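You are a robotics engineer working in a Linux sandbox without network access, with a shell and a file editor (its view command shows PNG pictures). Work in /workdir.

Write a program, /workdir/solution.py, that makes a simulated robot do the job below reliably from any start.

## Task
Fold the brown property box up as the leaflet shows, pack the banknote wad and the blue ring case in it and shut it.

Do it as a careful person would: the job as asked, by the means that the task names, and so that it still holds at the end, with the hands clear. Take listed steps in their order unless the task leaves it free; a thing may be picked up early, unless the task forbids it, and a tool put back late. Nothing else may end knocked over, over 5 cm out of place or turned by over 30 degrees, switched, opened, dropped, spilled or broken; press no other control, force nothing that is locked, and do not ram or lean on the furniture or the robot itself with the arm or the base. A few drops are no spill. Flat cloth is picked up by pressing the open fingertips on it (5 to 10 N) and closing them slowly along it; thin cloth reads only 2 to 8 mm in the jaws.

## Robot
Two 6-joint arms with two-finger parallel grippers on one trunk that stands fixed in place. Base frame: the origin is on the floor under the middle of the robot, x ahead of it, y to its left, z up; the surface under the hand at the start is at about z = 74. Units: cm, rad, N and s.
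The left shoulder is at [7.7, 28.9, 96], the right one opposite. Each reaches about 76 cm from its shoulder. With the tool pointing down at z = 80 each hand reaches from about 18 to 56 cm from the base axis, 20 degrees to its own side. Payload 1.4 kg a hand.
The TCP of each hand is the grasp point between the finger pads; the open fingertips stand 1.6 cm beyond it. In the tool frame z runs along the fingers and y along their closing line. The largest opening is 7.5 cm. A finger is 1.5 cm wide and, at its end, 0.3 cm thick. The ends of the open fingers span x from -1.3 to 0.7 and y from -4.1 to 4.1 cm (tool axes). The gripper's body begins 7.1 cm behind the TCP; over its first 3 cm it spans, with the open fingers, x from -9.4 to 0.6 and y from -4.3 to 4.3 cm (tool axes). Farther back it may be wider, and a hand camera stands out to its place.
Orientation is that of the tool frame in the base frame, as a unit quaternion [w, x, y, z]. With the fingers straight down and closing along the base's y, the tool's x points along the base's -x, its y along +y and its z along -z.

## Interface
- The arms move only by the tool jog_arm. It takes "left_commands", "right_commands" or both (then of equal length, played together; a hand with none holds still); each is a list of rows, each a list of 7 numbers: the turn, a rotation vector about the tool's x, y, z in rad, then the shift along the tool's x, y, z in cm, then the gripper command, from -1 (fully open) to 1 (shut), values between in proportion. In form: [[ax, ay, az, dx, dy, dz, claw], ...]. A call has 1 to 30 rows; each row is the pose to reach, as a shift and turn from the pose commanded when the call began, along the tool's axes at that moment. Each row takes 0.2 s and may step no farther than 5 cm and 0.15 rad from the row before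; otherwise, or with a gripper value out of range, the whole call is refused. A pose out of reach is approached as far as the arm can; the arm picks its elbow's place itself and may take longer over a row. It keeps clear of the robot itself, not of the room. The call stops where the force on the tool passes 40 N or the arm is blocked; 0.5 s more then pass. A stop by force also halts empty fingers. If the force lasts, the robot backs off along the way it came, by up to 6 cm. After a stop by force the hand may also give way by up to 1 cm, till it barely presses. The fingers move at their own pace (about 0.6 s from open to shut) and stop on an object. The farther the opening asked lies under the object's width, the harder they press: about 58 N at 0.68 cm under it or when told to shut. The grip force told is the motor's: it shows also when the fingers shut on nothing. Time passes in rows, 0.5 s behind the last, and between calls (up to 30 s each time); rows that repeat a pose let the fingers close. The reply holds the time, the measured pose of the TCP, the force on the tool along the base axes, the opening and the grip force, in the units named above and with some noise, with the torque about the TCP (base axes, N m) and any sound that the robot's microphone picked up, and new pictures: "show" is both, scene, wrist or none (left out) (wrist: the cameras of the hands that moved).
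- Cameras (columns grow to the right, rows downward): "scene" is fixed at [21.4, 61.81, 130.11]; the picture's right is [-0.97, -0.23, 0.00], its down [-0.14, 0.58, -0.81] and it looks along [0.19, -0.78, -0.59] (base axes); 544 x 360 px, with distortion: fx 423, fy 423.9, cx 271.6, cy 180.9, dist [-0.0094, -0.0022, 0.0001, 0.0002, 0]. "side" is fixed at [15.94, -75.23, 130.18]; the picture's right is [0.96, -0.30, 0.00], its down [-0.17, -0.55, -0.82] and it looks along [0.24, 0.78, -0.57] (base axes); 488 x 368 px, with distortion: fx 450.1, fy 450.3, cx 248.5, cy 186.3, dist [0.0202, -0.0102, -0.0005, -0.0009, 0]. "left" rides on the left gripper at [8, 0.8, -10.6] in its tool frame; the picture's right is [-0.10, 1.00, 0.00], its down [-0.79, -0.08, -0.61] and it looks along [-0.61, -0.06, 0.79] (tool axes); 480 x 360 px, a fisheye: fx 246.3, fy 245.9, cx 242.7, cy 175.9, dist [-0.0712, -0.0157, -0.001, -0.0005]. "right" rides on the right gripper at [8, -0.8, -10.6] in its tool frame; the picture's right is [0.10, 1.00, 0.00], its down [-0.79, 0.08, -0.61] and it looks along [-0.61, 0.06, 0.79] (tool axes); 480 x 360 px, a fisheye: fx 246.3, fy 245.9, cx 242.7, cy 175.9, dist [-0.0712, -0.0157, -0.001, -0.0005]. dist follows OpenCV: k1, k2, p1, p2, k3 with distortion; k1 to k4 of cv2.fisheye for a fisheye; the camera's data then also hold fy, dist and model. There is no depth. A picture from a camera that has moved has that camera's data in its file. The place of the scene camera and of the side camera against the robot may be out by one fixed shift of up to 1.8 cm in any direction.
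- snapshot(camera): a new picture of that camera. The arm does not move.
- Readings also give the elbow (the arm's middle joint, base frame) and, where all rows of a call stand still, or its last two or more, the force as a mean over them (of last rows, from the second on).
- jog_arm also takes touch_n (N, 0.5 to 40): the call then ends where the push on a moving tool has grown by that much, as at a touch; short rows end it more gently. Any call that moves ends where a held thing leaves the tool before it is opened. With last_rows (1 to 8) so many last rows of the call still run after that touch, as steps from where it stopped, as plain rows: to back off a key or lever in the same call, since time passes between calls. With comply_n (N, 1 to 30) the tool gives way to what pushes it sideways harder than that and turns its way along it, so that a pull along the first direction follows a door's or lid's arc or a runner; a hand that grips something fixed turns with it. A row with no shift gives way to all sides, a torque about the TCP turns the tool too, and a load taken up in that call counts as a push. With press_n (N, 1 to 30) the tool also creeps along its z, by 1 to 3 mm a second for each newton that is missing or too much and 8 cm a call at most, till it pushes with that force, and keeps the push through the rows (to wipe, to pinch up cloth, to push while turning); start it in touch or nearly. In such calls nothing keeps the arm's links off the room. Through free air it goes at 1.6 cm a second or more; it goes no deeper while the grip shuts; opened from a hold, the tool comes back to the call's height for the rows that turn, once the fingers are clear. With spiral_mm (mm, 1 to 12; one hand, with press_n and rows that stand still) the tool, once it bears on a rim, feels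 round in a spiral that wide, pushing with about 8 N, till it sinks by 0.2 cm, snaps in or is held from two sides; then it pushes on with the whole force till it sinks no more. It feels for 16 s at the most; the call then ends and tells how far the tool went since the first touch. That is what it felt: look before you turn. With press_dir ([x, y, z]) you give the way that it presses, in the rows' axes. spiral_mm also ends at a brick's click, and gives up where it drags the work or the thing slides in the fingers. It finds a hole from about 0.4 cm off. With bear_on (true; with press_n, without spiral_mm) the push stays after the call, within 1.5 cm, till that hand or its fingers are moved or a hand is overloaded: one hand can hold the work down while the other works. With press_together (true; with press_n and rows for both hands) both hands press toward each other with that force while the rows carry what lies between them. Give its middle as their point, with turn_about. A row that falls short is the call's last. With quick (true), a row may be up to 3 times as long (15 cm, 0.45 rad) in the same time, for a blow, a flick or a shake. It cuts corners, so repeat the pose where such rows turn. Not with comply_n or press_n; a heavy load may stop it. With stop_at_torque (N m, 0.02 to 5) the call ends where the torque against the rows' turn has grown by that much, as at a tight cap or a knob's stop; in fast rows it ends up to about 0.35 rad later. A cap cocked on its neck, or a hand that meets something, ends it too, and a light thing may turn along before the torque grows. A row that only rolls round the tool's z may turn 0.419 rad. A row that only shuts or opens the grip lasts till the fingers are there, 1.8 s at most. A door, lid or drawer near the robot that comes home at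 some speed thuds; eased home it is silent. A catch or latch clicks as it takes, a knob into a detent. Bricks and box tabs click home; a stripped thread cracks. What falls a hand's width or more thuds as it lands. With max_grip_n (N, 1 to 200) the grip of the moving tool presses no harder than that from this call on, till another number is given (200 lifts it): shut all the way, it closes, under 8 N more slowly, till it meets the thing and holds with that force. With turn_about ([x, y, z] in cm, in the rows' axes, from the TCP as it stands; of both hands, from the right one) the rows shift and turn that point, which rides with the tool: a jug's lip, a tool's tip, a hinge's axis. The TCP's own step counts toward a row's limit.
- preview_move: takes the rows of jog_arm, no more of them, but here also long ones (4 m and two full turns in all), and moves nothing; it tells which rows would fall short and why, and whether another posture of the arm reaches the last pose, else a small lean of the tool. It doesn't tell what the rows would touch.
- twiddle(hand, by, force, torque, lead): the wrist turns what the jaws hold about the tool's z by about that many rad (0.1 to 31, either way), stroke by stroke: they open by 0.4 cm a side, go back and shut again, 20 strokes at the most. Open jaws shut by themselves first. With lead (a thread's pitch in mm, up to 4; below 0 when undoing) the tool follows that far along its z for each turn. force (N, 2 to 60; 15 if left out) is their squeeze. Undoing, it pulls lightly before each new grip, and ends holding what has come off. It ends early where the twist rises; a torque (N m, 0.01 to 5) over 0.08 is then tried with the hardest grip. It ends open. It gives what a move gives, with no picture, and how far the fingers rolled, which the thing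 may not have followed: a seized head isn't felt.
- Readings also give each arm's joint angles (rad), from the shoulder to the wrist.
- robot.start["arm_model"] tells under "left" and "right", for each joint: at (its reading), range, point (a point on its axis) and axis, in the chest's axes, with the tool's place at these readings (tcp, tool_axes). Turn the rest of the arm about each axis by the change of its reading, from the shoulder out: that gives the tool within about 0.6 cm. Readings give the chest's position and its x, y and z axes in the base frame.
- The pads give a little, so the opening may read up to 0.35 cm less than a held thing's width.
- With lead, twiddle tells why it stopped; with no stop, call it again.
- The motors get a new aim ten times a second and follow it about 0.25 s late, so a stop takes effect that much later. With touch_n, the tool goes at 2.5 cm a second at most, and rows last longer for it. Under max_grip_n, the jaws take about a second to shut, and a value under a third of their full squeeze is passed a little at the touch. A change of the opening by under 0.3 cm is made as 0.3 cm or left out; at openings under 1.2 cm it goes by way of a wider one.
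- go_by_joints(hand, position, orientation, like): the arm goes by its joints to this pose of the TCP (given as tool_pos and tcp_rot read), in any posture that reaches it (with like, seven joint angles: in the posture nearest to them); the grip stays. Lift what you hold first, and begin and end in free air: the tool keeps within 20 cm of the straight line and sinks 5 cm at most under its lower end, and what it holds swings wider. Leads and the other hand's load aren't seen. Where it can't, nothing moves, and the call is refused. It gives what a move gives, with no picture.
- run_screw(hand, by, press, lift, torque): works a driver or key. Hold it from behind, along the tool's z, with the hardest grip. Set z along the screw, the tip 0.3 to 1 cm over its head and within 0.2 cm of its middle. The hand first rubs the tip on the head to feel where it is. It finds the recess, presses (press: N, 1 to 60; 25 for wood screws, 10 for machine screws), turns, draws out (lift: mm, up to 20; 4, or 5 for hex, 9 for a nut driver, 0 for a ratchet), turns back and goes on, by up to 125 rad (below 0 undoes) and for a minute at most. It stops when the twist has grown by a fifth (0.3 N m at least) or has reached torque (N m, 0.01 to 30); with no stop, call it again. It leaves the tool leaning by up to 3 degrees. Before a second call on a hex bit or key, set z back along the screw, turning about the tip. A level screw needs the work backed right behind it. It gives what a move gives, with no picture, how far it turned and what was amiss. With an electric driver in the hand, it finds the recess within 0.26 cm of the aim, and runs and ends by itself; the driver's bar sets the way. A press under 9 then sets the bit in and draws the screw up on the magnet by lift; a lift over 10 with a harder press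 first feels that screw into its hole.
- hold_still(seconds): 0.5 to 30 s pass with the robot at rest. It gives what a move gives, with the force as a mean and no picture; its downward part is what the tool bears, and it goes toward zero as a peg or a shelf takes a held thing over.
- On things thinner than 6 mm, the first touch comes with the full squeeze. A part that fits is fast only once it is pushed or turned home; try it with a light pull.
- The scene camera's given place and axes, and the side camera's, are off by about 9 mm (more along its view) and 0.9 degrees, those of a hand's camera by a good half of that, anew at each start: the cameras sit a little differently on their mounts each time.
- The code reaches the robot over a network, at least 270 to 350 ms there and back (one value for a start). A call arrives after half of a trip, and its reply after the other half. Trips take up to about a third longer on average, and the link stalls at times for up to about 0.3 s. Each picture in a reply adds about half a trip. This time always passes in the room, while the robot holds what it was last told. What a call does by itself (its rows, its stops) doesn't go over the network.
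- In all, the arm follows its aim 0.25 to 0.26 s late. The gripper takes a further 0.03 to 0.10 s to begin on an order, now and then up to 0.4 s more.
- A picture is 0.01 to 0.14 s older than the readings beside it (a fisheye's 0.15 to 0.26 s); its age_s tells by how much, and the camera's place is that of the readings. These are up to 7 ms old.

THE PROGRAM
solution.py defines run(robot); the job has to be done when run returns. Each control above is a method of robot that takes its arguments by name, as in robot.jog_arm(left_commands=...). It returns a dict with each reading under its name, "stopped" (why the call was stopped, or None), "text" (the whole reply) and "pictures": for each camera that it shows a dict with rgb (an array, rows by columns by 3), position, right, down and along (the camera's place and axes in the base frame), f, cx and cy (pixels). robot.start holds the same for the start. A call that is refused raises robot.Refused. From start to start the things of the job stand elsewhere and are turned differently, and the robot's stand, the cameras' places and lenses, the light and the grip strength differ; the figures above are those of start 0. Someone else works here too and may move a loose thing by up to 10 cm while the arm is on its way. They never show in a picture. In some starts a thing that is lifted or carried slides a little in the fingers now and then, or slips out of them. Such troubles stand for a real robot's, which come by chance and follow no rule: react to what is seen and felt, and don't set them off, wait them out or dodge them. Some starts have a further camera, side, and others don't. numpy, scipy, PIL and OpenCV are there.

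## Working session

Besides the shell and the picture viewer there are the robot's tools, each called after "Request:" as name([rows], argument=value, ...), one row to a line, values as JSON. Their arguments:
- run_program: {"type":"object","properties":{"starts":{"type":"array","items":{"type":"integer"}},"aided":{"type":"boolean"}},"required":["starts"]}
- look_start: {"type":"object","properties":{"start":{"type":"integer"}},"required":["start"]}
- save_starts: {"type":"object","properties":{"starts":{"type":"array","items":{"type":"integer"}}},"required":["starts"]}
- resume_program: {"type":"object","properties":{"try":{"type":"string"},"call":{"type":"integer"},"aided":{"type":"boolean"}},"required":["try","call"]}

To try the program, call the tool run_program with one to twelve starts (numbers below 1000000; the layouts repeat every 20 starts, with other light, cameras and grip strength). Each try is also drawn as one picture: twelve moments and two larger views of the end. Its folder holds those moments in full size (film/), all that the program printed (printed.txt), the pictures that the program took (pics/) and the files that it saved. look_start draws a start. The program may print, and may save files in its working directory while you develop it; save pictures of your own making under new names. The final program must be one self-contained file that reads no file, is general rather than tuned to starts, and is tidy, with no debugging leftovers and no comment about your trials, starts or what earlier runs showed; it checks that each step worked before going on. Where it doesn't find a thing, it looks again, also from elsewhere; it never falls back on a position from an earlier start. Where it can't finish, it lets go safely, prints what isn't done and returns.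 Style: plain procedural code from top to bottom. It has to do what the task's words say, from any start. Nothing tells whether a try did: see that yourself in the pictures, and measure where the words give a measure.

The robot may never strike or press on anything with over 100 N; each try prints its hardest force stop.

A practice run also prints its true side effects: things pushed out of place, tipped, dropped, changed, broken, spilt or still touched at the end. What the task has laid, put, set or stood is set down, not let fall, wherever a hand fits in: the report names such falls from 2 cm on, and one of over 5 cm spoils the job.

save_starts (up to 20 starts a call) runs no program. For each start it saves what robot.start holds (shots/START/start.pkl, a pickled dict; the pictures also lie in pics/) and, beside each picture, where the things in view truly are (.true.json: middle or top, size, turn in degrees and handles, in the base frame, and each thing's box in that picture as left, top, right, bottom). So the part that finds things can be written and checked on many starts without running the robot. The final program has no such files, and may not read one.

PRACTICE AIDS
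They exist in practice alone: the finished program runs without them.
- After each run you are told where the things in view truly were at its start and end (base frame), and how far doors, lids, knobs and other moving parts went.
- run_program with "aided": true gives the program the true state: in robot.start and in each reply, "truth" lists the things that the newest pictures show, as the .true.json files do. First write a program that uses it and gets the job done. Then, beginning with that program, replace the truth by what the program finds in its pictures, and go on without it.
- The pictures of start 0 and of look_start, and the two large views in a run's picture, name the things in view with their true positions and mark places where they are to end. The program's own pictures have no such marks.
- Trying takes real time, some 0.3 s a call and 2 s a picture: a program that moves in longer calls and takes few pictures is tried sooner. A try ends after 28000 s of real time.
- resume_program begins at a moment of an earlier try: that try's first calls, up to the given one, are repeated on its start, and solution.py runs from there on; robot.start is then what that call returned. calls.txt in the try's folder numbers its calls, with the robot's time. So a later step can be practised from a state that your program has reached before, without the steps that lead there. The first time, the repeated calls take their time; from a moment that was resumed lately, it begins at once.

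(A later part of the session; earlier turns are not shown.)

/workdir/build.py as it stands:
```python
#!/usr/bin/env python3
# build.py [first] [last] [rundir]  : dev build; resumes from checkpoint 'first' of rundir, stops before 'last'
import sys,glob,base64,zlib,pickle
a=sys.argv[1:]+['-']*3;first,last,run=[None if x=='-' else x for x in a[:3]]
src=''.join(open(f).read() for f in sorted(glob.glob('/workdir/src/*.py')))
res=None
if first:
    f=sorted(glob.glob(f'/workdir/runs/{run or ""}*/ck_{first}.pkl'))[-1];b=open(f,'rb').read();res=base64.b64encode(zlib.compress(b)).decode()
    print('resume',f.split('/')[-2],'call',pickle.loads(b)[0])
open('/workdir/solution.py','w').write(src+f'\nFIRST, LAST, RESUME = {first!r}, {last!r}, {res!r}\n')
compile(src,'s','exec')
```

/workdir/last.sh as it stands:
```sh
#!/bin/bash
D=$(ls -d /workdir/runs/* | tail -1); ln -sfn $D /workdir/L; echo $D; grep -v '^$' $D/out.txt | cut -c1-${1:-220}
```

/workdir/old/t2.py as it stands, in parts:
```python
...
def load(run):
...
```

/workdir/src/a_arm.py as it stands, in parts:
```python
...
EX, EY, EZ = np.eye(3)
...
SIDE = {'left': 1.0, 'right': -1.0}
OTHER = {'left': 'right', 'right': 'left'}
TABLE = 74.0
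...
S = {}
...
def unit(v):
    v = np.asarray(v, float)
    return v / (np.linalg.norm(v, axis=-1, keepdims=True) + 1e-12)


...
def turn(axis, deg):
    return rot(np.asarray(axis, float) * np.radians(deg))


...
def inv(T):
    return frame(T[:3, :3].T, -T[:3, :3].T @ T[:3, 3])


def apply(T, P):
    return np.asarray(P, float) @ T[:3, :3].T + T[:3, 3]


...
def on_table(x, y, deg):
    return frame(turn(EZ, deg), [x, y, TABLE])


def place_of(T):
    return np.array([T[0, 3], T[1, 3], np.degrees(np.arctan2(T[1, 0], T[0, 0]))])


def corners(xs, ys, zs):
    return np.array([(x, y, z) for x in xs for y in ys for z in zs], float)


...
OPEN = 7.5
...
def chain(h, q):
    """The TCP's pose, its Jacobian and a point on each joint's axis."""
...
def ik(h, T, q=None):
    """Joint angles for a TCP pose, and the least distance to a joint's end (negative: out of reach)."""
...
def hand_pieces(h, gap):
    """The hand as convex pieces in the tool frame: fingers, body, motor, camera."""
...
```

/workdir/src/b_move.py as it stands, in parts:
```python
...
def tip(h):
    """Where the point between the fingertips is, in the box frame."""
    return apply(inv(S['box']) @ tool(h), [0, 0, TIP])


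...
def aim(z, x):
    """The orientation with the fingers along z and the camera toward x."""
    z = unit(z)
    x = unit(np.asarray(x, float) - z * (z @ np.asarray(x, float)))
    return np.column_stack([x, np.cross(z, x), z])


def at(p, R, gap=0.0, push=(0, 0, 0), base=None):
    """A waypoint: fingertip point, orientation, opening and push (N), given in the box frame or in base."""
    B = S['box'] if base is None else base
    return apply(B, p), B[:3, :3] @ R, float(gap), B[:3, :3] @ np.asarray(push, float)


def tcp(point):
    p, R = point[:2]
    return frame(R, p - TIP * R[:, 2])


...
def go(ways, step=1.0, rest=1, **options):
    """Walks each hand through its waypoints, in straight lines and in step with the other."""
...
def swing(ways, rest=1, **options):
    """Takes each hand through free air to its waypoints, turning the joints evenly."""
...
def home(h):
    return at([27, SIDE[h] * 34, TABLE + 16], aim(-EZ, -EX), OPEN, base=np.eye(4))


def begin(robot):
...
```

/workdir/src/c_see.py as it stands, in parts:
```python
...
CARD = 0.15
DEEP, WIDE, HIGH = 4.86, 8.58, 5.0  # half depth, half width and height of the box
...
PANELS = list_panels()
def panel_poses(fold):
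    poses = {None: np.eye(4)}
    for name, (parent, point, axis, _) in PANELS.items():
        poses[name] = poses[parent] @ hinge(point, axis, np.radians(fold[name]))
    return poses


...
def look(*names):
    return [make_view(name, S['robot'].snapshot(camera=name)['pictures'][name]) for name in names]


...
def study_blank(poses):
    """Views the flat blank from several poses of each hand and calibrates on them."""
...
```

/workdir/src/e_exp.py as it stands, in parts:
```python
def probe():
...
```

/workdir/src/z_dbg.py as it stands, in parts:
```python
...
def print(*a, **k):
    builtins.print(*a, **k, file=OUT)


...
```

Request:
run_program(starts=[13], aided=true)

```text
start 13: the program ran to its end; ended at 124 s after 230 calls; force stops 0; side effects: none; picture: runs/013_start13/film.png
truly, at the start (base frame, cm): brown property box middle [31.1, -2.1, 74.1], turned -105.0 degrees; banknote wad middle [44.8, 27.8, 74.9], turned 92.0 degrees; brown property box inside top [31.5, -2.2, 74.2], turned -105.0 degrees; blue ring case middle [43.9, -28.7, 75.2], turned 85.0 degrees; brown property box right back ear middle [35.4, -14.0, 74.1], turned to 0.0 degrees (shut 90.0, open 0.0); brown property box right lid wing middle [42.9, -15.1, 74.1], turned to 0.0 degrees (shut 90.0, open 0.0); brown property box right inner wall middle [26.9, -18.0, 74.1], turned to -0.0 degrees (shut 90.0, open 0.0); brown property box right wall top middle [27.6, -15.5, 74.1], turned to -0.0 degrees (shut 90.0, open 0.0); brown property box right outer wall middle [28.3, -12.8, 74.1], turned to -0.0 degrees (shut 90.0, open 0.0); brown property box left front ear middle [26.8, 9.8, 74.1], turned to -0.0 degrees (shut 90.0, open 0.0); brown property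 box left outer wall middle [33.9, 8.7, 74.1], turned to -0.0 degrees (shut 90.0, open 0.0); brown property box left wall top middle [34.6, 11.3, 74.1], turned to -0.0 degrees (shut 90.0, open 0.0); brown property box back wall middle [38.2, -3.9, 74.1], turned to -0.0 degrees (shut 90.0, open 0.0); brown property box lid middle [45.2, -5.8, 74.1], turned to -0.0 degrees (shut 90.0, open 0.0); brown property box front wall middle [24.0, -0.2, 74.1], turned to 0.0 degrees (shut 90.0, open 0.0); brown property box left inner wall middle [35.3, 13.9, 74.1], turned to -0.0 degrees (shut 90.0, open 0.0)
truly, at the end (base frame, cm): brown property box middle [31.1, -2.1, 74.1], turned -105.0 degrees; banknote wad middle [44.8, 27.8, 74.9], turned 92.0 degrees; brown property box inside top [31.5, -2.2, 74.2], turned -105.0 degrees; blue ring case middle [43.9, -28.7, 75.2], turned 85.0 degrees; brown property box right back ear middle [35.4, -14.0, 74.1], turned to 0.0 degrees (shut 90.0, open 0.0); brown property box right lid wing middle [42.9, -15.1, 74.1], turned to 0.0 degrees (shut 90.0, open 0.0); brown property box right inner wall middle [26.9, -18.0, 74.1], turned to -0.0 degrees (shut 90.0, open 0.0); brown property box right wall top middle [27.6, -15.5, 74.1], turned to -0.0 degrees (shut 90.0, open 0.0); brown property box right outer wall middle [28.3, -12.8, 74.1], turned to -0.0 degrees (shut 90.0, open 0.0); brown property box back wall middle [38.2, -3.9, 74.1], turned to -0.0 degrees (shut 90.0, open 0.0); brown property box lid middle [45.2, -5.8, 74.1], turned to -0.0 degrees (shut 90.0, open 0.0); brown property box right front ear middle [21.5, -10.3, 74.1], turned to -0.0 degrees (shut 90.0, open 0.0); brown property box tuck flap middle [51.9,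 -7.5, 74.1], turned to -0.0 degrees (shut 90.0, open 0.0); brown property box left inner wall middle [35.3, 13.9, 74.1], turned to -0.0 degrees (shut 90.0, open 0.0); brown property box front wall middle [24.0, -0.2, 74.1], turned to 0.0 degrees (shut 90.0, open 0.0); brown property box left wall top middle [34.6, 11.3, 74.1], turned to -0.0 degrees (shut 90.0, open 0.0)
truly, parts that move: brown property box right back ear turns from 90 (shut) to 0 (open) degrees: 0 at the start, 0 to 0 on the way, 0 at the end; brown property box right lid wing turns from 90 (shut) to 0 (open) degrees: 0 at the start, 0 to 0 on the way, 0 at the end; brown property box right inner wall turns from 90 (shut) to 0 (open) degrees: -0 at the start, -0 to -0 on the way, -0 at the end; brown property box right wall top turns from 90 (shut) to 0 (open) degrees: -0 at the start, -0 to -0 on the way, -0 at the end; brown property box right outer wall turns from 90 (shut) to 0 (open) degrees: -0 at the start, -0 to -0 on the way, -0 at the end; brown property box left front ear turns from 90 (shut) to 0 (open) degrees: -0 at the start, -0 to -0 on the way, -0 at the end; brown property box left outer wall turns from 90 (shut) to 0 (open) degrees: -0 at the start, -0 to -0 on the way, -0 at the end; brown property box left wall top turns from 90 (shut) to 0 (open) degrees: -0 at the start, -0 to -0 on the way, -0 at the end
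```

```bash
cd /workdir && ./last.sh 260 | grep -v '>>'; grep '>>' L/out.txt | sed 's/[0-9.]\+/N/g' | sort | uniq -c | sort -rn | cut -c1-330 | head -14
```

```text
/workdir/runs/013_start13
[0] == before find
[5] blank 0.51 [ 31.5  -4.  -15. ]
[5] calibrate 6 0.53 [ 30.46  -1.65 -13.12] {'left': array([-0.02,  0.01, -0.  ,  0.06,  0.  , -0.01]), 'right': array([ 0.05, -0.02,  0.01, -0.01,  0.04, -0.02])}
[5] after find t=3 box [31.1, -2.1, 74.1] y-15 t0 
[5] == before probe
[222] gbj [ 0.08  0.13 -0.16] 112.0
[223] x t=114 box [31.1, -2.1, 74.1] y-15 t0  | r tip [10.71 -9.14 13.53] err [ 0.07 -0.11 -0.06] gap 0.0
[224] x t=115 box [31.1, -2.1, 74.1] y-15 t0  | r tip [  9.17 -11.32  11.65] err [0.02 0.1  0.06] gap 0.0
[225] gbj [-0.37 -0.12 -0.62] 116.5
[226] x t=118 box [31.1, -2.1, 74.1] y-15 t0  | r tip [ 11.86 -11.16  14.04] err [ 0.06 -0.06 -0.09] gap 0.0
[227] x t=120 box [31.1, -2.1, 74.1] y-15 t0  | r tip [ 10.37 -13.46  12.31] err [0.06 0.04 0.18] gap 0.0
[228] gbj [-0.27 -0.05 -0.64] 120.9
[229] x t=122 box [31.1, -2.1, 74.1] y-15 t0  | r tip [ 13.23 -12.74  14.85] err [-0.01 -0.05 -0.21] gap 0.0
[230] x t=124 box [31.1, -2.1, 74.1] y-15 t0  | r tip [ 11.66 -14.9   13.23] err [-0.09  0.19  0.16] gap 0.0
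[230] after probe t=124 box [31.1, -2.1, 74.1] y-15 t0 
[230] == before end
[230] cpu 4.6
     81 [N] >> ["right hand would fall short: row N (row N: the arm would meet the robot's body; short by N cm and N rad; no clear posture reaches the last pose from here)"]
     67 [N] >> ['every row is in reach']
     17 [N] >> ['right hand would fall short: row N (row N: the arm would meet the other arm; short by N cm and N rad; no clear posture reaches the last pose from here; it does with the tool turned by [N, N, N] rad about the base axes)']
     10 [N] >> ['right hand would fall short: row N (row N: the arm would meet the other arm; short by N cm and N rad; no clear posture reaches the last pose from here)']
      9 [N] >> ['right hand would fall short: row N (row N: the arm would meet the other arm; short by N cm and N rad; no clear posture reaches the last pose from here; it does with the tool turned by [N, -N, N] rad about the base axes)']
      7 [N] >> ['right hand would fall short: row N (row N: the arm would meet the other arm; short by N cm and N rad; no clear posture reaches the last pose from here; it does with the tool turned by [N, -N, -N] rad about the base axes)']
      7 [N] >> ['right hand would fall short: row N (row N: joint N at its end (N is at the shoulder); short by N cm and N rad; no clear posture reaches the last pose from here)']
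      5 [N] >> ['right hand would fall short: row N (row N: the arm would meet the other arm; short by N cm and N rad; no clear posture reaches the last pose from here; it does with the tool turned by [N, N, -N] rad about the base axes)']
      2 [N] >> ['right hand would fall short: row N (row N: the arm would meet the other arm; short by N cm and N rad; no clear posture reaches the last pose from here; it does with the tool turned by [-N, N, N] rad about the base axes)']
      1 [N] >> ['right hand would fall short: row N (row N: the arm would meet the other arm; short by N cm and N rad; no clear posture reaches the last pose from here; it does with the tool turned by [-N, -N, N] rad about the base axes)']
      1 [N] >> ['right hand would fall short: row N (row N: the arm would meet the other arm; short by N cm and N rad; another posture of the arm reaches the last pose)']
      1 [N] >> ['right hand would fall short: row N (row N: joint N, N at its end (N is at the shoulder); short by N cm and N rad; no clear posture reaches the last pose from here)']
      1 [N] >> ["right hand would fall short: row N, N (row N: the arm would meet the robot's body; short by N cm and N rad; no clear posture reaches the last pose from here)"]
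      1 [N] >> ["right hand would fall short: row N (row N: the arm would meet the robot's body; short by N cm and N rad; no clear posture reaches the last pose from here; it does with the tool turned by [N, N, N] rad about the base axes)"]
```

```bash
cd /workdir && cat > dev.py <<'E'
# offline helpers: from dev import *
import glob as _g, pickle, json, sys
exec(''.join(open(f).read() for f in sorted(_g.glob('/workdir/src/[a-y]*.py'))))
np.set_printoptions(precision=2, suppress=True, linewidth=220)
def note(*a): print(*a)
def rep(*a): pass
class _R: pass
def boot(s=0):
    r=_R(); r.start=pickle.load(open(f'/workdir/shots/{s}/start.pkl','rb')); begin(r); return r
E
cat > t.py <<'E'
from dev import *
import re
boot(13)
D=pickle.load(open('L/probe.pkl','rb'))
rows=[];arm=[]
for kind,a,b,text,ql in D:
    m=re.search(r'row 2 \(row 2: the arm would meet (.*?); short by ([\d.]+) cm and ([\d.]+) rad',text)
    if not m: continue
    d=float(m[2]);p=b[0]+unit(a[0]-b[0])*d;T=tcp((p,a[1]))
    (rows if 'body' in m[1] else arm).append((T,float(m[3]),ql))
for T,r,ql in rows[:45]:
    P=[apply(T,x) for x in hand_pieces('right',0)];pts=chain('right',ik('right',T)[0])[2]
    print(r,'cam',apply(T,[8,-.8,-10.6]),'body',P[-3][P[-3][:,0].argmin()],'wrist',pts[4],pts[3])
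print(S['arm']['right'])
E
python3 t.py
```

```text
0.0 cam [ 19.06 -10.92  78.78] body [23.65 -5.49 84.48] wrist [ 29.82 -10.41  92.19] [ 23.79 -15.37  95.26]
0.0 cam [15.13 -6.23 88.94] body [14.22  2.15 85.47] wrist [16.09 10.61 93.37] [ 15.22   7.14 100.96]
0.0 cam [ 28.57 -14.65  92.12] body [14.59 -3.72 88.12] wrist [19.7  -3.55 97.93] [ 16.63  -9.47 103.02]
0.0 cam [14.86 -6.08 87.35] body [ 15.02 -13.91  84.63] wrist [ 19.79 -16.32  94.36] [ 14.69 -21.39  98.67]
0.0 cam [ 30.49 -22.28  82.31] body [ 15.55 -13.    86.99] wrist [ 23.3  -17.35  94.22] [ 17.02 -21.95  97.36]
0.0 cam [ 10.33 -19.64  88.31] body [ 16.61 -24.94  89.37] wrist [ 22.51 -21.53  99.87] [ 16.5  -24.62 104.84]
0.0 cam [ 18.7  -14.6   78.27] body [15.73 -5.58 81.62] wrist [26.01 -6.93 91.96] [ 21.45 -12.19  96.64]
0.0 cam [ 17.11 -18.97  86.2 ] body [ 24.19 -13.24  85.77] wrist [ 32.42 -14.93  93.04] [ 28.83 -16.98 100.34]
0.0 cam [ 10.12 -16.41  92.39] body [ 16.31 -16.2   85.41] wrist [ 26.14 -19.52  96.05] [ 20.41 -22.5  101.41]
0.0 cam [  8.13 -17.34  89.55] body [ 14.45 -13.31  94.72] wrist [ 21.74 -19.37  99.4 ] [ 15.33 -23.7  102.64]
0.0 cam [ 17.67 -21.2   88.17] body [13.64 -3.62 90.58] wrist [13.99 -8.   98.46] [ 11.45 -14.99 102.34]
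0.0 cam [ 18.08 -34.91  85.72] body [ 16.87 -27.45  90.83] wrist [ 26.09 -30.25  98.7 ] [ 20.94 -30.19 105.33]
0.0 cam [ 24.43 -25.4   78.29] body [ 14.55 -12.9   88.05] wrist [ 24.76 -20.94  92.7 ] [ 19.28 -23.59  98.48]
0.0 cam [ 18.22 -17.07  81.61] body [20.48 -7.34 82.9 ] wrist [ 32.73 -11.19  89.31] [ 28.48 -14.18  95.89]
0.0 cam [ 27.04 -12.65  83.84] body [15.3   1.12 81.89] wrist [18.86 -1.27 91.53] [15.8  -8.1  95.33]
0.0 cam [ 29.8  -27.65  86.29] body [ 15.63 -16.44  88.47] wrist [ 24.9  -18.17  95.56] [ 20.11 -21.17 101.77]
0.0 cam [10.68 -2.16 87.37] body [14.78 -9.21 85.88] wrist [18.34 -9.71 97.06] [ 14.29 -16.37 100.16]
0.0 cam [19.2  -7.79 78.99] body [21.52  0.28 82.53] wrist [23.71  0.23 93.7 ] [19.93 -6.21 97.52]
0.0 cam [ 18.05 -16.69  96.18] body [ 15.34 -21.42  89.94] wrist [ 23.49 -29.48  92.33] [ 18.15 -29.65  98.81]
0.0 cam [ 19.97 -12.46  94.44] body [ 15.35 -19.13  89.84] wrist [ 27.07 -24.77  95.28] [ 25.57 -25.14 103.52]
0.0 cam [ 20.34 -21.18  88.87] body [16.23 -4.61 82.59] wrist [16.81 -5.01 92.07] [ 14.54 -10.25  98.21]
0.0 cam [ 18.23 -31.79  84.35] body [ 13.84 -25.65  89.47] wrist [ 21.09 -27.71  99.32] [ 14.49 -28.72 104.41]
0.0 cam [ 19.24 -16.36  81.31] body [ 23.99 -23.15  81.41] wrist [ 27.86 -24.01  93.27] [ 20.21 -26.11  96.01]
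0.0 cam [ 18.91 -11.12  83.1 ] body [17.15 -3.52 87.81] wrist [20.05 -4.9  99.35] [ 16.03 -12.08 101.03]
0.0 cam [ 18.95 -30.41  84.34] body [ 23.87 -25.17  89.95] wrist [ 33.4  -32.3   93.41] [ 28.99 -31.93 100.53]
0.0 cam [ 26.23 -28.87  95.73] body [ 13.21 -18.06  89.06] wrist [ 20.09 -15.65  97.92] [ 16.75 -19.05 104.82]
0.0 cam [19.3  -6.16 81.15] body [ 23.57 -13.22  80.41] wrist [ 26.4  -14.53  92.25] [ 19.9  -19.46  94.21]
0.0 cam [ 23.99 -22.66  90.11] body [  9.59 -11.53  90.33] wrist [ 15.34 -13.79  99.39] [ 11.57 -20.33 103.06]
0.0 cam [ 19.46 -18.2   91.89] body [ 15.47 -24.44  86.22] wrist [ 25.48 -32.07  93.39] [ 22.92 -31.8  101.37]
0.0 cam [ 26.43 -10.2   84.35] body [16.3   4.63 81.39] wrist [18.6   2.24 91.17] [15.9  -4.68 95.07]
0.0 cam [ 25.78 -16.49  87.89] body [15.96 -1.27 83.29] wrist [26.24 -0.39 91.03] [25.42 -1.58 99.29]
0.0 cam [ 12.94 -20.18  90.21] body [ 11.01 -11.27  90.17] wrist [ 14.41  -6.12 100.44] [ 12.36 -11.93 106.13]
0.0 cam [ 14.86 -12.35  98.3 ] body [ 14.87 -17.3   90.4 ] wrist [ 27.24 -21.52  96.87] [ 23.85 -22.88 104.42]
0.0 cam [ 19.03 -16.68  82.12] body [15.38 -8.1  85.9 ] wrist [ 24.13 -10.69  97.45] [ 18.95 -16.21 101.06]
0.0 cam [16.46 -5.71 77.16] body [21.65 -2.76 84.04] wrist [23.99 -9.2  91.57] [ 18.58 -15.46  92.92]
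0.0 cam [ 23.37 -16.48  80.33] body [15.34 -1.92 87.72] wrist [19.1  -7.92 94.16] [ 14.97 -14.89  96.36]
0.0 cam [ 18.96 -20.92  83.64] body [ 23.61 -13.46  86.04] wrist [ 32.69 -15.87  93.13] [ 27.73 -18.49  99.37]
0.0 cam [ 8.97 -4.19 93.69] body [ 11.25 -10.22  88.49] wrist [ 16.02 -14.62  97.3 ] [ 11.55 -21.48  99.1 ]
0.0 cam [ 26.56 -20.53  92.17] body [14.79 -7.82 86.59] wrist [17.84 -8.94 97.18] [ 14.21 -15.4  101.09]
0.0 cam [ 20.64 -27.89  89.81] body [ 12.23 -11.83  88.36] wrist [ 14.3  -15.32  97.84] [ 10.51 -22.02 101.19]
0.0 cam [16.97 -9.65 86.49] body [ 23.28 -14.29  89.2 ] wrist [28.98 -6.78 97.38] [ 25.37 -10.42 104.03]
0.0 cam [12.55 -5.57 95.52] body [ 12.44 -12.46  90.92] wrist [ 19.92 -16.    97.97] [ 14.97 -20.98 102.56]
0.0 cam [ 19.16 -12.88  81.91] body [21.01 -4.68 85.44] wrist [25.31 -5.11 96.25] [ 20.75 -10.98 100.12]
0.0 cam [ 18.46 -11.47  81.36] body [22.99 -2.71 83.38] wrist [33.02 -9.05 90.37] [ 27.59 -13.26  95.2 ]
0.0 cam [ 16.67 -10.11  86.59] body [ 17.54 -18.19  84.96] wrist [ 22.87 -19.99  95.31] [ 16.7  -23.65  99.66]
{'at': array([0.26, 0.38, 1.48, 1.28, 1.56, 0.26]), 'range': array([[-2.58,  3.02],
       [-1.54,  2.06],
       [ 0.03,  3.05],
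       [-1.54,  1.54],
       [ 0.03,  3.11],
       [-2.06,  2.06]]), 'axis': array([[ 0.  ,  0.  ,  1.  ],
       [-0.26,  0.97,  0.  ],
       [-0.26,  0.97,  0.  ],
       [-0.26,  0.97,  0.  ],
       [-0.97, -0.26,  0.  ],
       [-0.  ,  0.01, -1.  ]]), 'point': array([[  5.99, -30.02,  91.92],
       [  7.92, -29.51,  96.01],
       [ 17.47, -26.98, 120.49],
       [ 41.82, -20.53, 119.16],
       [ 45.64, -19.52, 111.76],
       [ 41.81, -20.51, 108.23]]), 'tool': array([[ -1.  ,  -0.  ,  -0.  ,  37.39],
       [ -0.  ,   1.  ,   0.01, -20.43],
       [  0.  ,   0.01,  -1.  ,  95.14],
       [  0.  ,   0.  ,   0.  ,   1.  ]])}
```

```bash
cd /workdir && cat > t.py <<'E'
from dev import *
import re
boot(13)
D=pickle.load(open('runs/013_start13/probe.pkl','rb'))
rows=[];arm=[]
for kind,a,b,text,ql in D:
    m=re.search(r'row 2 \(row 2: the arm would meet (.*?); short by ([\d.]+) cm and ([\d.]+) rad',text)
    if not m: continue
    d=float(m[2]);p=b[0]+unit(a[0]-b[0])*d;T=tcp((p,a[1]))
    (rows if 'body' in m[1] else arm).append((chain('right',ik('right',T)[0]),chain('left',ql)))
X0=np.array([[9.3,.8,-12.2,2.3],[5,.4,-14,1.2],[-.8,3.2,-8.4,1.7],[-8,3.2,-8.4,1.7],[-4.4,0,-12,3.4],[-4.4,0,-17,3.6],[-2,0,-4,2.6],[-.6,0,-1,1.2]])
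def balls(h,c,X,e):
    T,_,P=c;X=X.copy();X[:2,1]*=SIDE[h];X=np.vstack([X,X[2:4]*[1,-1,1,1]])
    B=np.c_[apply(T,X[:,:3]),X[:,3]]
    return np.vstack([B,[*P[4],e[0]],[*P[3],e[1]],[*(P[3]*.75+P[2]*.25),e[2]],[*(P[3]*.5+P[2]*.5),e[2]]])
def f(x,show=False):
    X=x[:32].reshape(8,4);e=x[32:35];xf,z0,z1,m=x[35:]
    r=[];w=[]
    for c,_ in rows:
        B=balls('right',c,X,e);d=np.c_[B[:,0]-xf,np.maximum(z0-B[:,2],B[:,2]-z1)]
        d=np.linalg.norm(np.maximum(d,0),axis=1)+np.minimum(d.max(1),0)-B[:,3];r.append(d.min()-m);w.append(d.argmin())
    for c,cl in arm:
        A=balls('right',c,X,e);B=balls('left',cl,X,e);d=np.linalg.norm(A[:,None,:3]-B[None,:,:3],axis=2)-A[:,None,3]-B[None,:,3]
        r.append(d.min()-m);w.append(tuple(map(int,np.unravel_index(d.argmin(),d.shape))))
    if show: print([(round(float(a),1),b) for a,b in zip(r[len(rows):],w[len(rows):])]);print(np.array(r[:len(rows)]))
    return np.r_[r,(x-x0)*.3]
x0=np.r_[X0.ravel(),3.5,4,3.5,14,80,86,1]
r=least_squares(f,x0,loss='soft_l1',f_scale=.5);f(r.x,True);print(r.x[:32].reshape(8,4),r.x[32:])
E
python3 t.py
```

```text
[(0.5, (10, 10)), (0.5, (10, 10)), (0.1, (6, 8)), (-0.3, (10, 10)), (-0.0, (10, 10)), (1.7, (9, 10)), (0.0, (4, 0)), (-0.3, (2, 8)), (0.1, (10, 10)), (0.1, (9, 1)), (-0.5, (9, 4)), (-0.4, (10, 10)), (0.6, (10, 10)), (0.3, (10, 10)), (-2.2, (3, 10)), (0.0, (10, 10)), (0.2, (10, 10)), (0.1, (10, 10)), (1.4, (10, 10)), (-0.8, (10, 10)), (-0.1, (10, 10)), (0.2, (10, 10)), (0.4, (10, 10)), (0.2, (9, 9)), (0.7, (10, 10)), (-0.0, (9, 10)), (-0.8, (10, 10)), (-0.2, (3, 10)), (0.0, (7, 6)), (-0.5, (10, 10)), (0.4, (10, 10)), (-0.3, (3, 10)), (0.0, (10, 10)), (-1.0, (10, 10)), (1.6, (10, 3)), (0.1, (9, 4)), (-0.4, (10, 10)), (-0.4, (2, 9)), (-0.6, (10, 10)), (0.8, (4, 3)), (0.8, (8, 9)), (-0.5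, (2, 3)), (0.1, (10, 10)), (0.0, (6, 9)), (0.6, (0, 10)), (0.1, (10, 0)), (-0.6, (10, 0)), (-0.2, (4, 0)), (-1.1, (10, 0)), (1.2, (10, 0)), (-1.5, (10, 0)), (-1.5, (10, 0))]
[ 0.16 -0.24 -0.1   0.39 -0.39  1.56  0.09 -0.02 -0.05 -0.17 -0.38 -0.28  0.57  0.05  0.06 -0.16 -0.07 -0.02  0.31 -0.08 -0.24 -0.2   0.02 -0.01  0.3   0.39  0.05  0.07 -0.4  -0.03  0.07 -0.15  0.03 -0.07 -0.11  0.22
  0.32  0.06 -0.36 -0.04  0.06  0.03  0.11  0.05  0.18  0.34  0.11  0.05  0.24 -0.12  0.02 -0.25  0.17  0.09  0.05  0.04  0.06 -0.12 -0.29  0.02  0.02  0.29 -0.08 -0.01 -0.12 -0.02  0.03  0.13  0.06 -0.04 -0.02 -0.02
 -0.27 -0.47  0.23  0.06 -0.26  0.02  0.04  0.15 -0.01 -0.3 ]
[[  8.35   0.83 -11.82   1.02]
 [  4.41   0.63 -12.05   1.29]
 [ -0.77   2.12  -7.1    1.28]
 [ -9.21   3.27  -7.67   0.27]
 [ -2.64   0.51 -12.31   2.01]
 [ -4.35  -0.32 -17.13   3.24]
 [ -1.64   0.36  -4.55   1.71]
 [ -0.32  -0.07  -0.74   0.47]] [ 4.84  4.    3.5  16.63 79.68 85.83  0.56]
```

```bash
cd /workdir && python3 - <<'E'
s=open('t.py').read()
s=s.replace("T,_,P=c;","T,J,P=c;ax=unit(P[4]-P[3]-T[:3,2]*(T[:3,2]@(P[4]-P[3])));ax=J[3:,4]*np.sign(J[3:,4]@(P[4]-P[3]));")
s=s.replace("[*P[4],e[0]]","[*(P[4]+e[3]*ax),e[0]],[*(P[4]-1*ax),e[4]]")
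s=s.replace("e=x[32:35];xf,z0,z1,m=x[35:]","e=x[32:37];xf,z0,z1,m=x[37:]").replace("3.5,4,3.5,14,80,86,1]","3.5,4,3.5,2,3.5,15,80,86,1]")
s=s.replace("[9.3,.8,-12.2,2.3]","[8.5,.8,-11.8,2.0]").replace("(x-x0)*.3","(x-x0)*.6")
open('t.py','w').write(s)
E
python3 t.py
```

```text
[(0.1, (10, 10)), (0.3, (10, 10)), (0.1, (6, 8)), (0.1, (10, 11)), (-0.1, (10, 10)), (0.2, (10, 12)), (-0.2, (4, 0)), (-0.3, (7, 7)), (-0.3, (10, 10)), (-0.1, (10, 12)), (-0.4, (6, 6)), (-0.5, (10, 10)), (0.0, (3, 9)), (0.2, (10, 10)), (-0.1, (3, 10)), (-0.3, (10, 10)), (-0.3, (10, 10)), (-0.0, (10, 10)), (0.9, (10, 10)), (-0.6, (10, 10)), (-0.0, (10, 11)), (-0.0, (10, 10)), (0.2, (10, 10)), (0.1, (10, 5)), (0.4, (10, 10)), (0.3, (6, 9)), (-0.0, (10, 10)), (0.0, (3, 4)), (0.0, (7, 6)), (0.2, (10, 10)), (0.8, (12, 10)), (-0.1, (3, 4)), (0.1, (9, 3)), (-0.4, (10, 10)), (1.2, (10, 3)), (-0.1, (10, 5)), (-0.2, (6, 3)), (-0.1, (10, 10)), (-0.1, (11, 10)), (-0.2, (12, 10)), (-0.0, (10, 12)), (-0.3, (2, 3)), (-0.1, (2, 9)), (-0.3, (6, 9)), (-0.1, (0, 4)), (0.1, (5, 0)), (0.2, (10, 0)), (0.0, (4, 0)), (0.3, (11, 0)), (0.1, (10, 0)), (-0.1, (11, 0)), (-0.1, (11, 0))]
[ 0.08 -0.47 -0.19  0.16 -0.08  1.71  0.08 -0.07 -0.06 -0.2  -0.44 -0.38  0.46 -0.06  0.18 -0.22  0.01  0.    0.33  0.06 -0.11  0.   -0.07  0.11  0.14  0.43 -0.02  0.18 -0.26 -0.14  0.21 -0.06  0.08  0.25 -0.24  0.07
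  0.17  0.1  -0.14 -0.47 -0.11  0.16  0.09 -0.1   0.11  0.08  0.01  0.04  0.16 -0.1   0.14 -0.02  0.09 -0.16  0.1  -0.04  0.34  0.11  0.01 -0.01 -0.19  0.12 -0.    0.03 -0.23  0.02 -0.01  0.45  0.04 -0.07  0.07  0.05
 -0.42 -0.19  0.24 -0.01 -0.41  0.04  0.05  0.17 -0.09 -0.27]
[[  8.76   0.86 -11.8    1.33]
 [  4.51   0.3  -13.75   0.79]
 [ -0.81   3.01  -7.59   1.12]
 [ -8.69   3.27  -7.76   0.79]
 [ -4.06   0.16 -13.11   2.54]
 [ -4.46   0.01 -17.31   3.51]
 [ -1.8    0.31  -4.42   1.9 ]
 [ -0.2   -0.08  -0.88   0.9 ]] [ 3.7   5.11  3.5   3.02  3.61 16.91 79.61 86.32 -0.24]
```

```bash
cd /workdir && cat >> dev.py <<'E'
_X=np.array([[8.76,.86,-11.8,1.33],[4.51,.3,-13.75,.79],[-.81,3.01,-7.59,1.12],[-8.69,3.27,-7.76,.79],[-4.06,0,-13.11,2.54],[-4.46,0,-17.31,3.51],[-1.8,0,-4.42,1.9],[-.2,0,-.88,.9]])
def balls(h,c):
    T,J,P=c;ax=J[3:,4]*np.sign(J[3:,4]@(P[4]-P[3]));X=_X.copy();X[:2,1]*=SIDE[h];X=np.vstack([X,X[2:4]*[1,-1,1,1]])
    return np.vstack([np.c_[apply(T,X[:,:3]),X[:,3]],[*(P[4]+3.02*ax),3.7],[*(P[4]-ax),3.6],[*P[3],5.0],[*(P[3]*.75+P[2]*.25),3.5],[*(P[3]*.5+P[2]*.5),3.5]])
def margins(h,pt,q=None):
    """joint room, slab clearance, table clearance of all but the finger ends, balls"""
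    q,room=ik(h,tcp(pt),q);c=chain(h,q);B=balls(h,c)
    d=np.c_[B[:,0]-16.7,np.maximum(79.8-B[:,2],B[:,2]-86.1)]
    slab=(np.linalg.norm(np.maximum(d,0),axis=1)+np.minimum(d.max(1),0)-B[:,3]).min()
    P=np.vstack(hand_pieces(h,pt[2]));P=apply(c[0],P[P[:,2]<-2])
    return q,room,slab,min(P[:,2].min(),(B[10:,2]-B[10:,3]).min())-TABLE,B
def apart(A,B): return (np.linalg.norm(A[:,None,:3]-B[None,:,:3],axis=2)-A[:,None,3]-B[None,:,3]).min()+.24
def draw(pts,fold,name=None,sc=9):
    """three orthographic views in the box frame"""
    Bi=inv(S['box']);po=panel_poses({**{k:0 for k in PANELS},**fold});ims=[]
    for a,b in ((-EY,EZ),(EX,EZ),(-EY,EX)):
        im=np.full((36*sc,52*sc,3),255,np.uint8);oy=32*sc if b is EZ else 19*sc
        px=lambda P:np.c_[26*sc+sc*P@a,oy-sc*P@b].round().astype(np.int32)
        for k,p in PANELS.items(): cv2.polylines(im,[px(apply(po[k],p[3]))],True,(0,110,170),1,cv2.LINE_AA)
        for h,pt in pts.items():
            col=(200,0,0) if h=='left' else (0,130,0)
            for pc in hand_pieces(h,pt[2]): cv2.polylines(im,[cv2.convexHull(px(apply(Bi@tcp(pt),pc)))],True,col,1,cv2.LINE_AA)
            for x in margins(h,pt)[4][10:13]: cv2.circle(im,tuple(map(int,px(apply(Bi,x[None,:3]))[0])),int(x[3]*sc),col,1,cv2.LINE_AA)
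        if a is EX: cv2.polylines(im,[cv2.convexHull(px(apply(Bi,corners((0,16.7),(0,),(79.8,86.1)))))],True,(0,0,0),1)
        ims.append(im)
    o=np.hstack(ims)
    if name: cv2.imwrite(name,o)
    return o
E
cat > t.py <<'E'
from dev import *
boot(13)
def Rr(kind,lean,pitch,yaw=0):
    x={'in':-EY,'out':EY,'near':-EX}[kind];R=aim(-EZ,x)
    R=turn(EX,-lean)@turn(EY,-pitch)@R if kind=='near' else turn(EY,-pitch)@turn(EX,-lean)@R
    return turn(EZ,yaw)@R
for name,p,R,g in [('hold floor out35',(0,5.5,.15),Rr('out',35,0),5),('hold floor in25',(0,5.5,.15),Rr('in',25,0),5),('hold flap out',(0,16,.15),Rr('out',35,0),7.5),('hold flap in',(0,16,.15),Rr('in',30,0),7.5),
   ('lift back in35',(9.7,11,0),Rr('in',35,10),0),('lift back in35 p30',(6.5,11,4.2),Rr('in',35,30),0),('push back0',(13,8,3),Rr('near',65,0),0),('push back1',(5,7,9),Rr('near',65,0),0),('push back2',(1,6,.4),Rr('near',50,0),0),
   ('lift front out',(-10.8,4,0),Rr('out',25,-10),0),('lift front in',(-10.8,4,0),Rr('in',25,-10),0),('press front',(-1.5,5,.4),Rr('out',25,0),0),
   ('fear0',(-6.5,11,1.8),Rr('in',38,0),0),('fear1',(-4.8,6.2,1.8),Rr('in',38,0),0),('bear0',(6.5,11,1.8),Rr('in',38,0),0),('bear1',(4.8,6.2,1.8),Rr('in',38,0),0),
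   ('lift side',(-1,20,0),Rr('near',-10,0),0),('pinch side',(1,8.3,1.5),Rr('near',0,35),0),('wing0',(6.5,10.5,10),Rr('in',60,0),0),('wing1',(4.8,5.5,10),Rr('in',60,0),0),
   ('tuck',(6,4,17.5),Rr('near',65,0),0),('pack',(0,2.6,.6),Rr('out',0,5),5.2),('pack in',(0,2.6,.6),Rr('in',0,5),5.2)]:
    o=[]
    for x0,y0,a in ((30,0,0),(35,0,0),(41,0,0),(36,0,15),(36,0,-15),(36,6,0),(36,-6,0)):
        S['box']=on_table(x0,y0,a);q,room,slab,tab,B=margins('left',at(p,R,g));r=S['arm']['left']['range'];j=np.minimum(q-r[:,0],r[:,1]-q).argmin()
        o.append(f'{room:5.2f}j{j+1} {min(slab,9.9):4.1f}')
    print(name.ljust(19),f'tab {tab:4.1f}',' | '.join(o))
E
python3 t.py
```

```text
hold floor out35    tab  3.6  0.69j3  9.2 |  0.89j3  9.9 |  1.00j5  9.9 |  0.77j3  9.9 |  0.77j6  9.9 |  0.84j3  9.9 |  1.07j5  9.9
hold floor in25     tab  3.3 -0.04j6  9.2 |  0.04j6  9.9 |  0.11j6  9.9 | -0.30j6  9.9 |  0.37j6  9.9 |  0.24j6  9.9 | -0.12j6  9.9
hold flap out       tab  3.6  0.54j3  9.2 |  0.76j3  9.9 |  0.73j6  9.9 |  0.50j3  9.9 |  0.43j6  9.9 |  0.53j6  9.9 |  0.86j3  9.9
hold flap in        tab  2.3  0.44j6  9.2 |  0.45j6  9.9 |  0.45j6  9.9 |  0.09j6  8.3 |  0.73j6  9.9 |  0.68j6  9.9 |  0.22j6  9.9
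lift back in35      tab  0.3  0.31j6  9.9 |  0.33j6  9.9 |  0.35j6  9.9 |  0.05j6  9.9 |  0.59j6  9.9 |  0.52j6  9.9 |  0.16j6  9.9
lift back in35 p30  tab  2.9  0.29j6  7.8 |  0.32j6  9.9 |  0.35j6  9.9 |  0.04j6  6.8 |  0.60j6  9.9 |  0.53j6  9.9 |  0.16j6  9.9
push back0          tab  2.3  0.42j5  9.9 |  0.42j5  9.9 |  0.41j5  9.9 |  0.49j5  9.9 | -1.00j3  9.9 |  0.40j5  9.9 |  0.46j5  9.9
push back1          tab  8.3  0.44j5  8.4 |  0.43j5  9.9 |  0.42j5  9.9 |  0.55j5  9.4 |  0.40j5  9.9 |  0.40j5  9.9 |  0.49j5  9.9
push back2          tab  2.0  0.72j5  4.2 |  0.71j5  9.2 |  0.70j5  9.9 |  0.72j3  6.1 |  0.66j5  9.9 |  0.67j5  9.9 |  0.76j5  9.9
lift front out      tab  4.8  0.63j3 -0.1 |  0.80j3  4.9 |  1.02j3  9.9 |  0.81j3  4.5 |  0.91j3  7.0 |  0.68j3  5.9 |  1.03j3  5.9
lift front in       tab  2.4 -0.33j6 -0.3 | -0.18j6  4.3 | -0.06j6  9.9 | -0.62j6  1.7 |  0.28j6  8.5 |  0.08j6  5.3 | -0.34j6  5.3
press front         tab  5.7  0.77j3  7.7 |  0.96j3  9.9 |  1.10j6  9.9 |  0.91j3  9.9 |  0.86j6  9.9 |  0.87j3  9.9 |  1.18j3  9.9
fear0               tab  2.2  0.19j6  2.7 |  0.25j6  7.7 |  0.30j6  9.9 | -0.27j6  3.0 |  0.68j6  9.9 |  0.55j3  8.7 | -0.02j6  8.7
fear1               tab  2.2 -0.05j6  4.4 |  0.04j6  9.4 |  0.12j6  9.9 | -0.40j6  5.0 |  0.48j6  9.9 |  0.33j6  9.9 | -0.16j6  9.7
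bear0               tab  2.2  0.31j6  9.9 |  0.34j6  9.9 |  0.36j6  9.9 |  0.02j6  9.9 |  0.62j6  9.9 |  0.55j6  9.9 |  0.15j6  9.9
bear1               tab  2.2  0.11j6  9.9 |  0.16j6  9.9 |  0.21j6  9.9 | -0.17j6  9.9 |  0.48j6  9.9 |  0.38j6  9.9 | -0.01j6  9.9
lift side           tab  5.6  0.87j3  2.4 |  0.93j4  7.3 |  0.79j4  9.9 |  0.94j3  3.9 |  0.84j4  9.9 |  0.98j4  8.3 |  0.81j4  8.3
pinch side          tab  5.0  0.62j3 -1.9 |  0.75j3  3.1 |  0.96j3  9.1 |  0.83j3  2.2 |  0.80j3  7.0 |  0.61j3  4.1 |  1.00j3  4.1
wing0               tab  5.8  0.39j6  9.9 |  0.40j6  9.9 |  0.42j6  9.9 | -0.05j6  9.9 |  0.48j4  9.9 |  0.50j5  9.9 |  0.10j6  9.9
wing1               tab  5.8  0.07j6  9.9 |  0.12j6  9.9 |  0.17j6  9.9 | -0.31j6  9.9 |  0.49j5  9.9 |  0.46j6  9.9 | -0.13j6  9.9
tuck                tab 16.8  0.47j5  9.9 |  0.46j5  9.9 |  0.44j5  9.9 |  0.60j5  9.9 |  0.40j5  9.9 |  0.41j5  9.9 |  0.53j5  9.9
pack                tab  6.3  0.94j4  8.4 |  0.87j4  9.9 |  0.74j4  9.9 |  0.81j4  9.9 |  0.89j4  9.9 |  0.97j4  9.9 |  0.69j4  9.9
pack in             tab  6.3 -0.31j6  8.4 | -0.21j6  9.9 | -0.11j6  9.9 | -0.50j6  9.9 |  0.11j6  9.9 | -0.05j6  9.9 | -0.30j6  9.9
```

```bash
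cd /workdir && rm src/e_exp.py && cat > src/d_steps.py <<'E'
# ---------------------------------------------------------------- hand poses

def grip(h, camera, lean, pitch=0.0, yaw=0.0):
    """Fingers down with the camera 'in' (over the box), 'out' or 'near' (toward the robot); then the hand
    leans out to its own side, is pitched toward the robot and yawed toward it, all in degrees."""
    s = SIDE[h]
    R = aim(-EZ, {'in': -s * EY, 'out': s * EY, 'near': -EX}[camera])
    leaning, pitching = turn(EX, -s * lean), turn(EY, -pitch)
    return turn(EZ, s * yaw) @ (leaning @ pitching if camera == 'near' else pitching @ leaning) @ R


def spot(h, u, v, z):
    """A point of the box frame, with v counted toward the hand's own side."""
    return np.array([u, SIDE[h] * v, z], float)


def wanted(h):
    """The hand's last waypoint in the box frame: point, orientation, opening."""
    p, R, gap, _ = S['want'][h]
    return apply(inv(S['box']), p), S['box'][:3, :3].T @ R, gap


def anchor(h):
    """Goes on from where the fingertips have really got to."""
    S['want'][h] = (apply(S['box'], tip(h)),) + S['want'][h][1:]
    return tip(h)


def pin(h, u, v, gap, force=20, lean=35, pitch=0, above=7):
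    """Holds the card down on the table with both fingertips."""
    R, p = grip(h, 'out', lean, pitch), spot(h, u, v, CARD + 0.6 * np.sin(np.radians(lean)))
    swing({h: [at(p + above * EZ, R, gap)]}, rest=0)
    go({h: [at(p + 0.7 * EZ, R, gap), at(p, R, gap, -4 * EZ), at(p, R, gap, -force * EZ)]}, step=2)


def rise(h, height=7):
    p, R, gap = wanted(h)
    go({h: [at(p, R, gap), at(p + height * EZ, R, gap)]}, step=2, rest=0)


# ---------------------------------------------------------------- laying the blank out

# Fingertip point, way of the fingers and side of the camera, for the left hand.
STUDY = np.array([[(2, 8, 15), (0.1, -0.1, -1), (-0.3, 1, 0)],
                  [(6, 0, 11), (0.45, -0.1, -1), (-1, 0, 0)],
                  [(3, 2, 7), (0.1, -0.8, -1), (-1, 0, 0)],
                  [(6, 10, 7), (0.3, -1, -0.9), (-0.3, -1, 0)],
                  [(-6, 3, 7), (-0.25, -0.3, -1), (0, 1, 0)],
                  [(8, 4, 7), (0.5, -0.4, -1), (0.3, 1, 0)],
                  [(0, 15, 7), (0.0, 0.2, -1), (-1, 0, 0)]])


def drag_blank(goal):
    """Slides the blank under the open fingertips of one hand."""
    h = 'left' if S['box'][1, 3] > 0 else 'right'
    R = turn(EZ, -(place_of(S['box'])[2] + place_of(goal)[2]) / 2) @ grip(h, 'out', 25, yaw=20)
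    p = spot(h, 2, 2, 0.4)
    swing({OTHER[h]: [home(OTHER[h])], h: [at(p + 6 * EZ, R, OPEN)]})
    go({h: [at(p + EZ, R, OPEN), at(p, R, OPEN, -9 * EZ)]})
    rep('pressed', h)
    go({h: [at(p, R, OPEN, -9 * EZ, base=goal), at(p, R, OPEN, base=goal), at(p + 5 * EZ, R, OPEN, base=goal)]})
    S['places'].append(place_of(goal))
    S['box'] = goal


# ---------------------------------------------------------------- folding

def catch_edge(h, R, outside, inward, travel, force=5.0):
    """Sets the shut fingertips on the table beside an edge of the card and pushes against that edge."""
    swing({h: [at(outside + 4 * EZ, R)]}, rest=0)
    go({h: [at(outside + 0.7 * EZ, R), at(outside + 0.2 * EZ, R, 0, -4 * EZ)]})
    rep('table', h)
    p = anchor(h)
    go({h: [at(p, R, 0, -0.5 * EZ), at(p + travel * inward, R, 0, inward - 0.5 * EZ)]}, step=0.3)
    for push in (3, force, force):
        go({h: [at(anchor(h), R, 0, push * inward - EZ)]})
    rep('caught', h)
    return anchor(h)


def raise_back(h):
    s, o = SIDE[h], OTHER[h]
    swing({h: [home(h)]})
    pin(o, -3.75, 3, OPEN)
    rep('pinned', o)
    R = grip(h, 'in', 28, 10)
    p = catch_edge(h, R, spot(h, 10.5, 9.7, 0.2), -EX, 0.4)
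    crease = np.array([DEEP, p[1], p[2]])
    for a in (10, 20, 30, 45, 60, 75, 88):
        Q = turn(-EY, a)
        go({h: [at(crease + Q @ (p - crease), turn(-EY, min(a, 40)) @ R, 0, -5 * Q[:, 0])]}, step=0.4)
        rep(f'a {a}', h)
    look('scene', 'side', h, o)
    p, R, _ = wanted(h)
    go({h: [at(p, R), at(p + spot(h, -2, 3, 2), R)]})
    rep('free')
    rise(o, 4)
    pin(o, 0, 16.5, 7, lean=45, above=4)
    R = grip(h, 'near', 65)
    swing({h: [at(spot(h, 6, 17, 6), R)]})
    go({h: [at(spot(h, 12, 15, 2), R), at(spot(h, 12, 6.5, 2), R)]}, step=2)
    for a, r in ((40, 8), (65, 8), (90, 7), (120, 5.5), (145, 4.5), (160, 4.2), (170, 4.2)):
        go({h: [at(spot(h, DEEP + r * np.cos(np.radians(a)), 6.5, r * np.sin(np.radians(a))), R)]}); rep(f'p {a}', h)
    p = spot(h, 0.8, 6.5, 0.55)
    go({h: [at(p, R, 0, -5 * EZ)]}); rep('press', h)
    look('scene', 'side')
    for a, r in ((160, 4.2), (120, 4.2), (90, 4.2), (50, 4.2)):
        go({h: [at(spot(h, DEEP + r * np.cos(np.radians(a)), 6.5, r * np.sin(np.radians(a))), R)]}); rep(f'p {a}', h)
    go({h: [at(spot(h, 8, 16, 4), R)]}, step=2)
    look('scene', 'side', h, o)
    rise(o)


STAGES = [('find', find_blank), ('drag', lambda: drag_blank(on_table(33, 0, 0))), ('study', lambda: study_blank(STUDY)), ('back', lambda: raise_back('left')), ('front', None)]
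E
./build.py - front
```

```text
(no output)
```

Request:
run_program(starts=[13], aided=true)

```text
start 13: the program ran to its end; ended at 143 s after 63 calls; force stops 0; side effects: property box right inner is still touched; picture: runs/014_start13/film.png
truly, at the start (base frame, cm): brown property box middle [31.1, -2.1, 74.1], turned -105.0 degrees; banknote wad middle [44.8, 27.8, 74.9], turned 92.0 degrees; brown property box inside top [31.5, -2.2, 74.2], turned -105.0 degrees; blue ring case middle [43.9, -28.7, 75.2], turned 85.0 degrees; brown property box right back ear middle [35.4, -14.0, 74.1], turned to 0.0 degrees (shut 90.0, open 0.0); brown property box right lid wing middle [42.9, -15.1, 74.1], turned to 0.0 degrees (shut 90.0, open 0.0); brown property box right inner wall middle [26.9, -18.0, 74.1], turned to -0.0 degrees (shut 90.0, open 0.0); brown property box right wall top middle [27.6, -15.5, 74.1], turned to -0.0 degrees (shut 90.0, open 0.0); brown property box right outer wall middle [28.3, -12.8, 74.1], turned to -0.0 degrees (shut 90.0, open 0.0); brown property box left front ear middle [26.8, 9.8, 74.1], turned to -0.0 degrees (shut 90.0, open 0.0); brown property box left outer wall middle [33.9, 8.7, 74.1], turned to -0.0 degrees (shut 90.0, open 0.0); brown property box left wall top middle [34.6, 11.3, 74.1], turned to -0.0 degrees (shut 90.0, open 0.0); brown property box back wall middle [38.2, -3.9, 74.1], turned to -0.0 degrees (shut 90.0, open 0.0); brown property box lid middle [45.2, -5.8, 74.1], turned to -0.0 degrees (shut 90.0, open 0.0); brown property box front wall middle [24.0, -0.2, 74.1], turned to 0.0 degrees (shut 90.0, open 0.0); brown property box left inner wall middle [35.3, 13.9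, 74.1], turned to -0.0 degrees (shut 90.0, open 0.0)
truly, at the end (base frame, cm): brown property box middle [34.6, 0.5, 74.1], turned -106.0 degrees; banknote wad middle [44.8, 27.8, 74.9], turned 92.0 degrees; brown property box inside top [35.0, 0.4, 74.2], turned -106.0 degrees; blue ring case middle [43.9, -28.7, 75.2], turned 85.0 degrees; brown property box right inner wall middle [30.2, -15.4, 74.1], turned to 0.2 degrees (shut 90.0, open 0.0); brown property box right wall top middle [30.9, -12.8, 74.1], turned to -0.1 degrees (shut 90.0, open 0.0); brown property box right outer wall middle [31.6, -10.2, 74.1], turned to -0.1 degrees (shut 90.0, open 0.0); brown property box left inner wall middle [39.0, 16.4, 74.1], turned to -0.0 degrees (shut 90.0, open 0.0); brown property box left wall top middle [38.3, 13.8, 74.1], turned to 0.0 degrees (shut 90.0, open 0.0); brown property box right front ear middle [24.9, -7.6, 74.1], turned to 0.0 degrees (shut 90.0, open 0.0); brown property box left back ear middle [44.3, 8.6, 74.1], turned to 0.0 degrees (shut 90.0, open 0.0); brown property box right back ear middle [38.7, -11.4, 74.1], turned to 0.0 degrees (shut 90.0, open 0.0); brown property box left outer wall middle [37.6, 11.2, 74.1], turned to 0.0 degrees (shut 90.0, open 0.0); brown property box left lid wing middle [51.4, 5.8, 74.1], turned to 0.0 degrees (shut 90.0, open 0.0); brown property box left front ear middle [30.5, 12.5, 74.1], turned to 0.0 degrees (shut 90.0, open 0.0); brown property box right lid wing middle [46.2, -12.6, 74.1], turned to 0.0 degrees (shut 90.0, open 0.0)
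truly, parts that move: brown property box right back ear turns from 90 (shut) to 0 (open) degrees: 0 at the start, 0 to 0 on the way, 0 at the end; brown property box right lid wing turns from 90 (shut) to 0 (open) degrees: 0 at the start, 0 to 0 on the way, 0 at the end; brown property box right inner wall turns from 90 (shut) to 0 (open) degrees: -0 at the start, -0 to 0.2 on the way, 0.2 at the end; brown property box right wall top turns from 90 (shut) to 0 (open) degrees: -0 at the start, -0.1 to -0 on the way, -0.1 at the end; brown property box right outer wall turns from 90 (shut) to 0 (open) degrees: -0 at the start, -0.1 to -0 on the way, -0.1 at the end; brown property box left front ear turns from 90 (shut) to 0 (open) degrees: -0 at the start, -0 to -0 on the way, 0 at the end; brown property box left outer wall turns from 90 (shut) to 0 (open) degrees: -0 at the start, -0 to -0 on the way, 0 at the end; brown property box left wall top turns from 90 (shut) to 0 (open) degrees: -0 at the start, -0 to -0 on the way, 0 at the end
```

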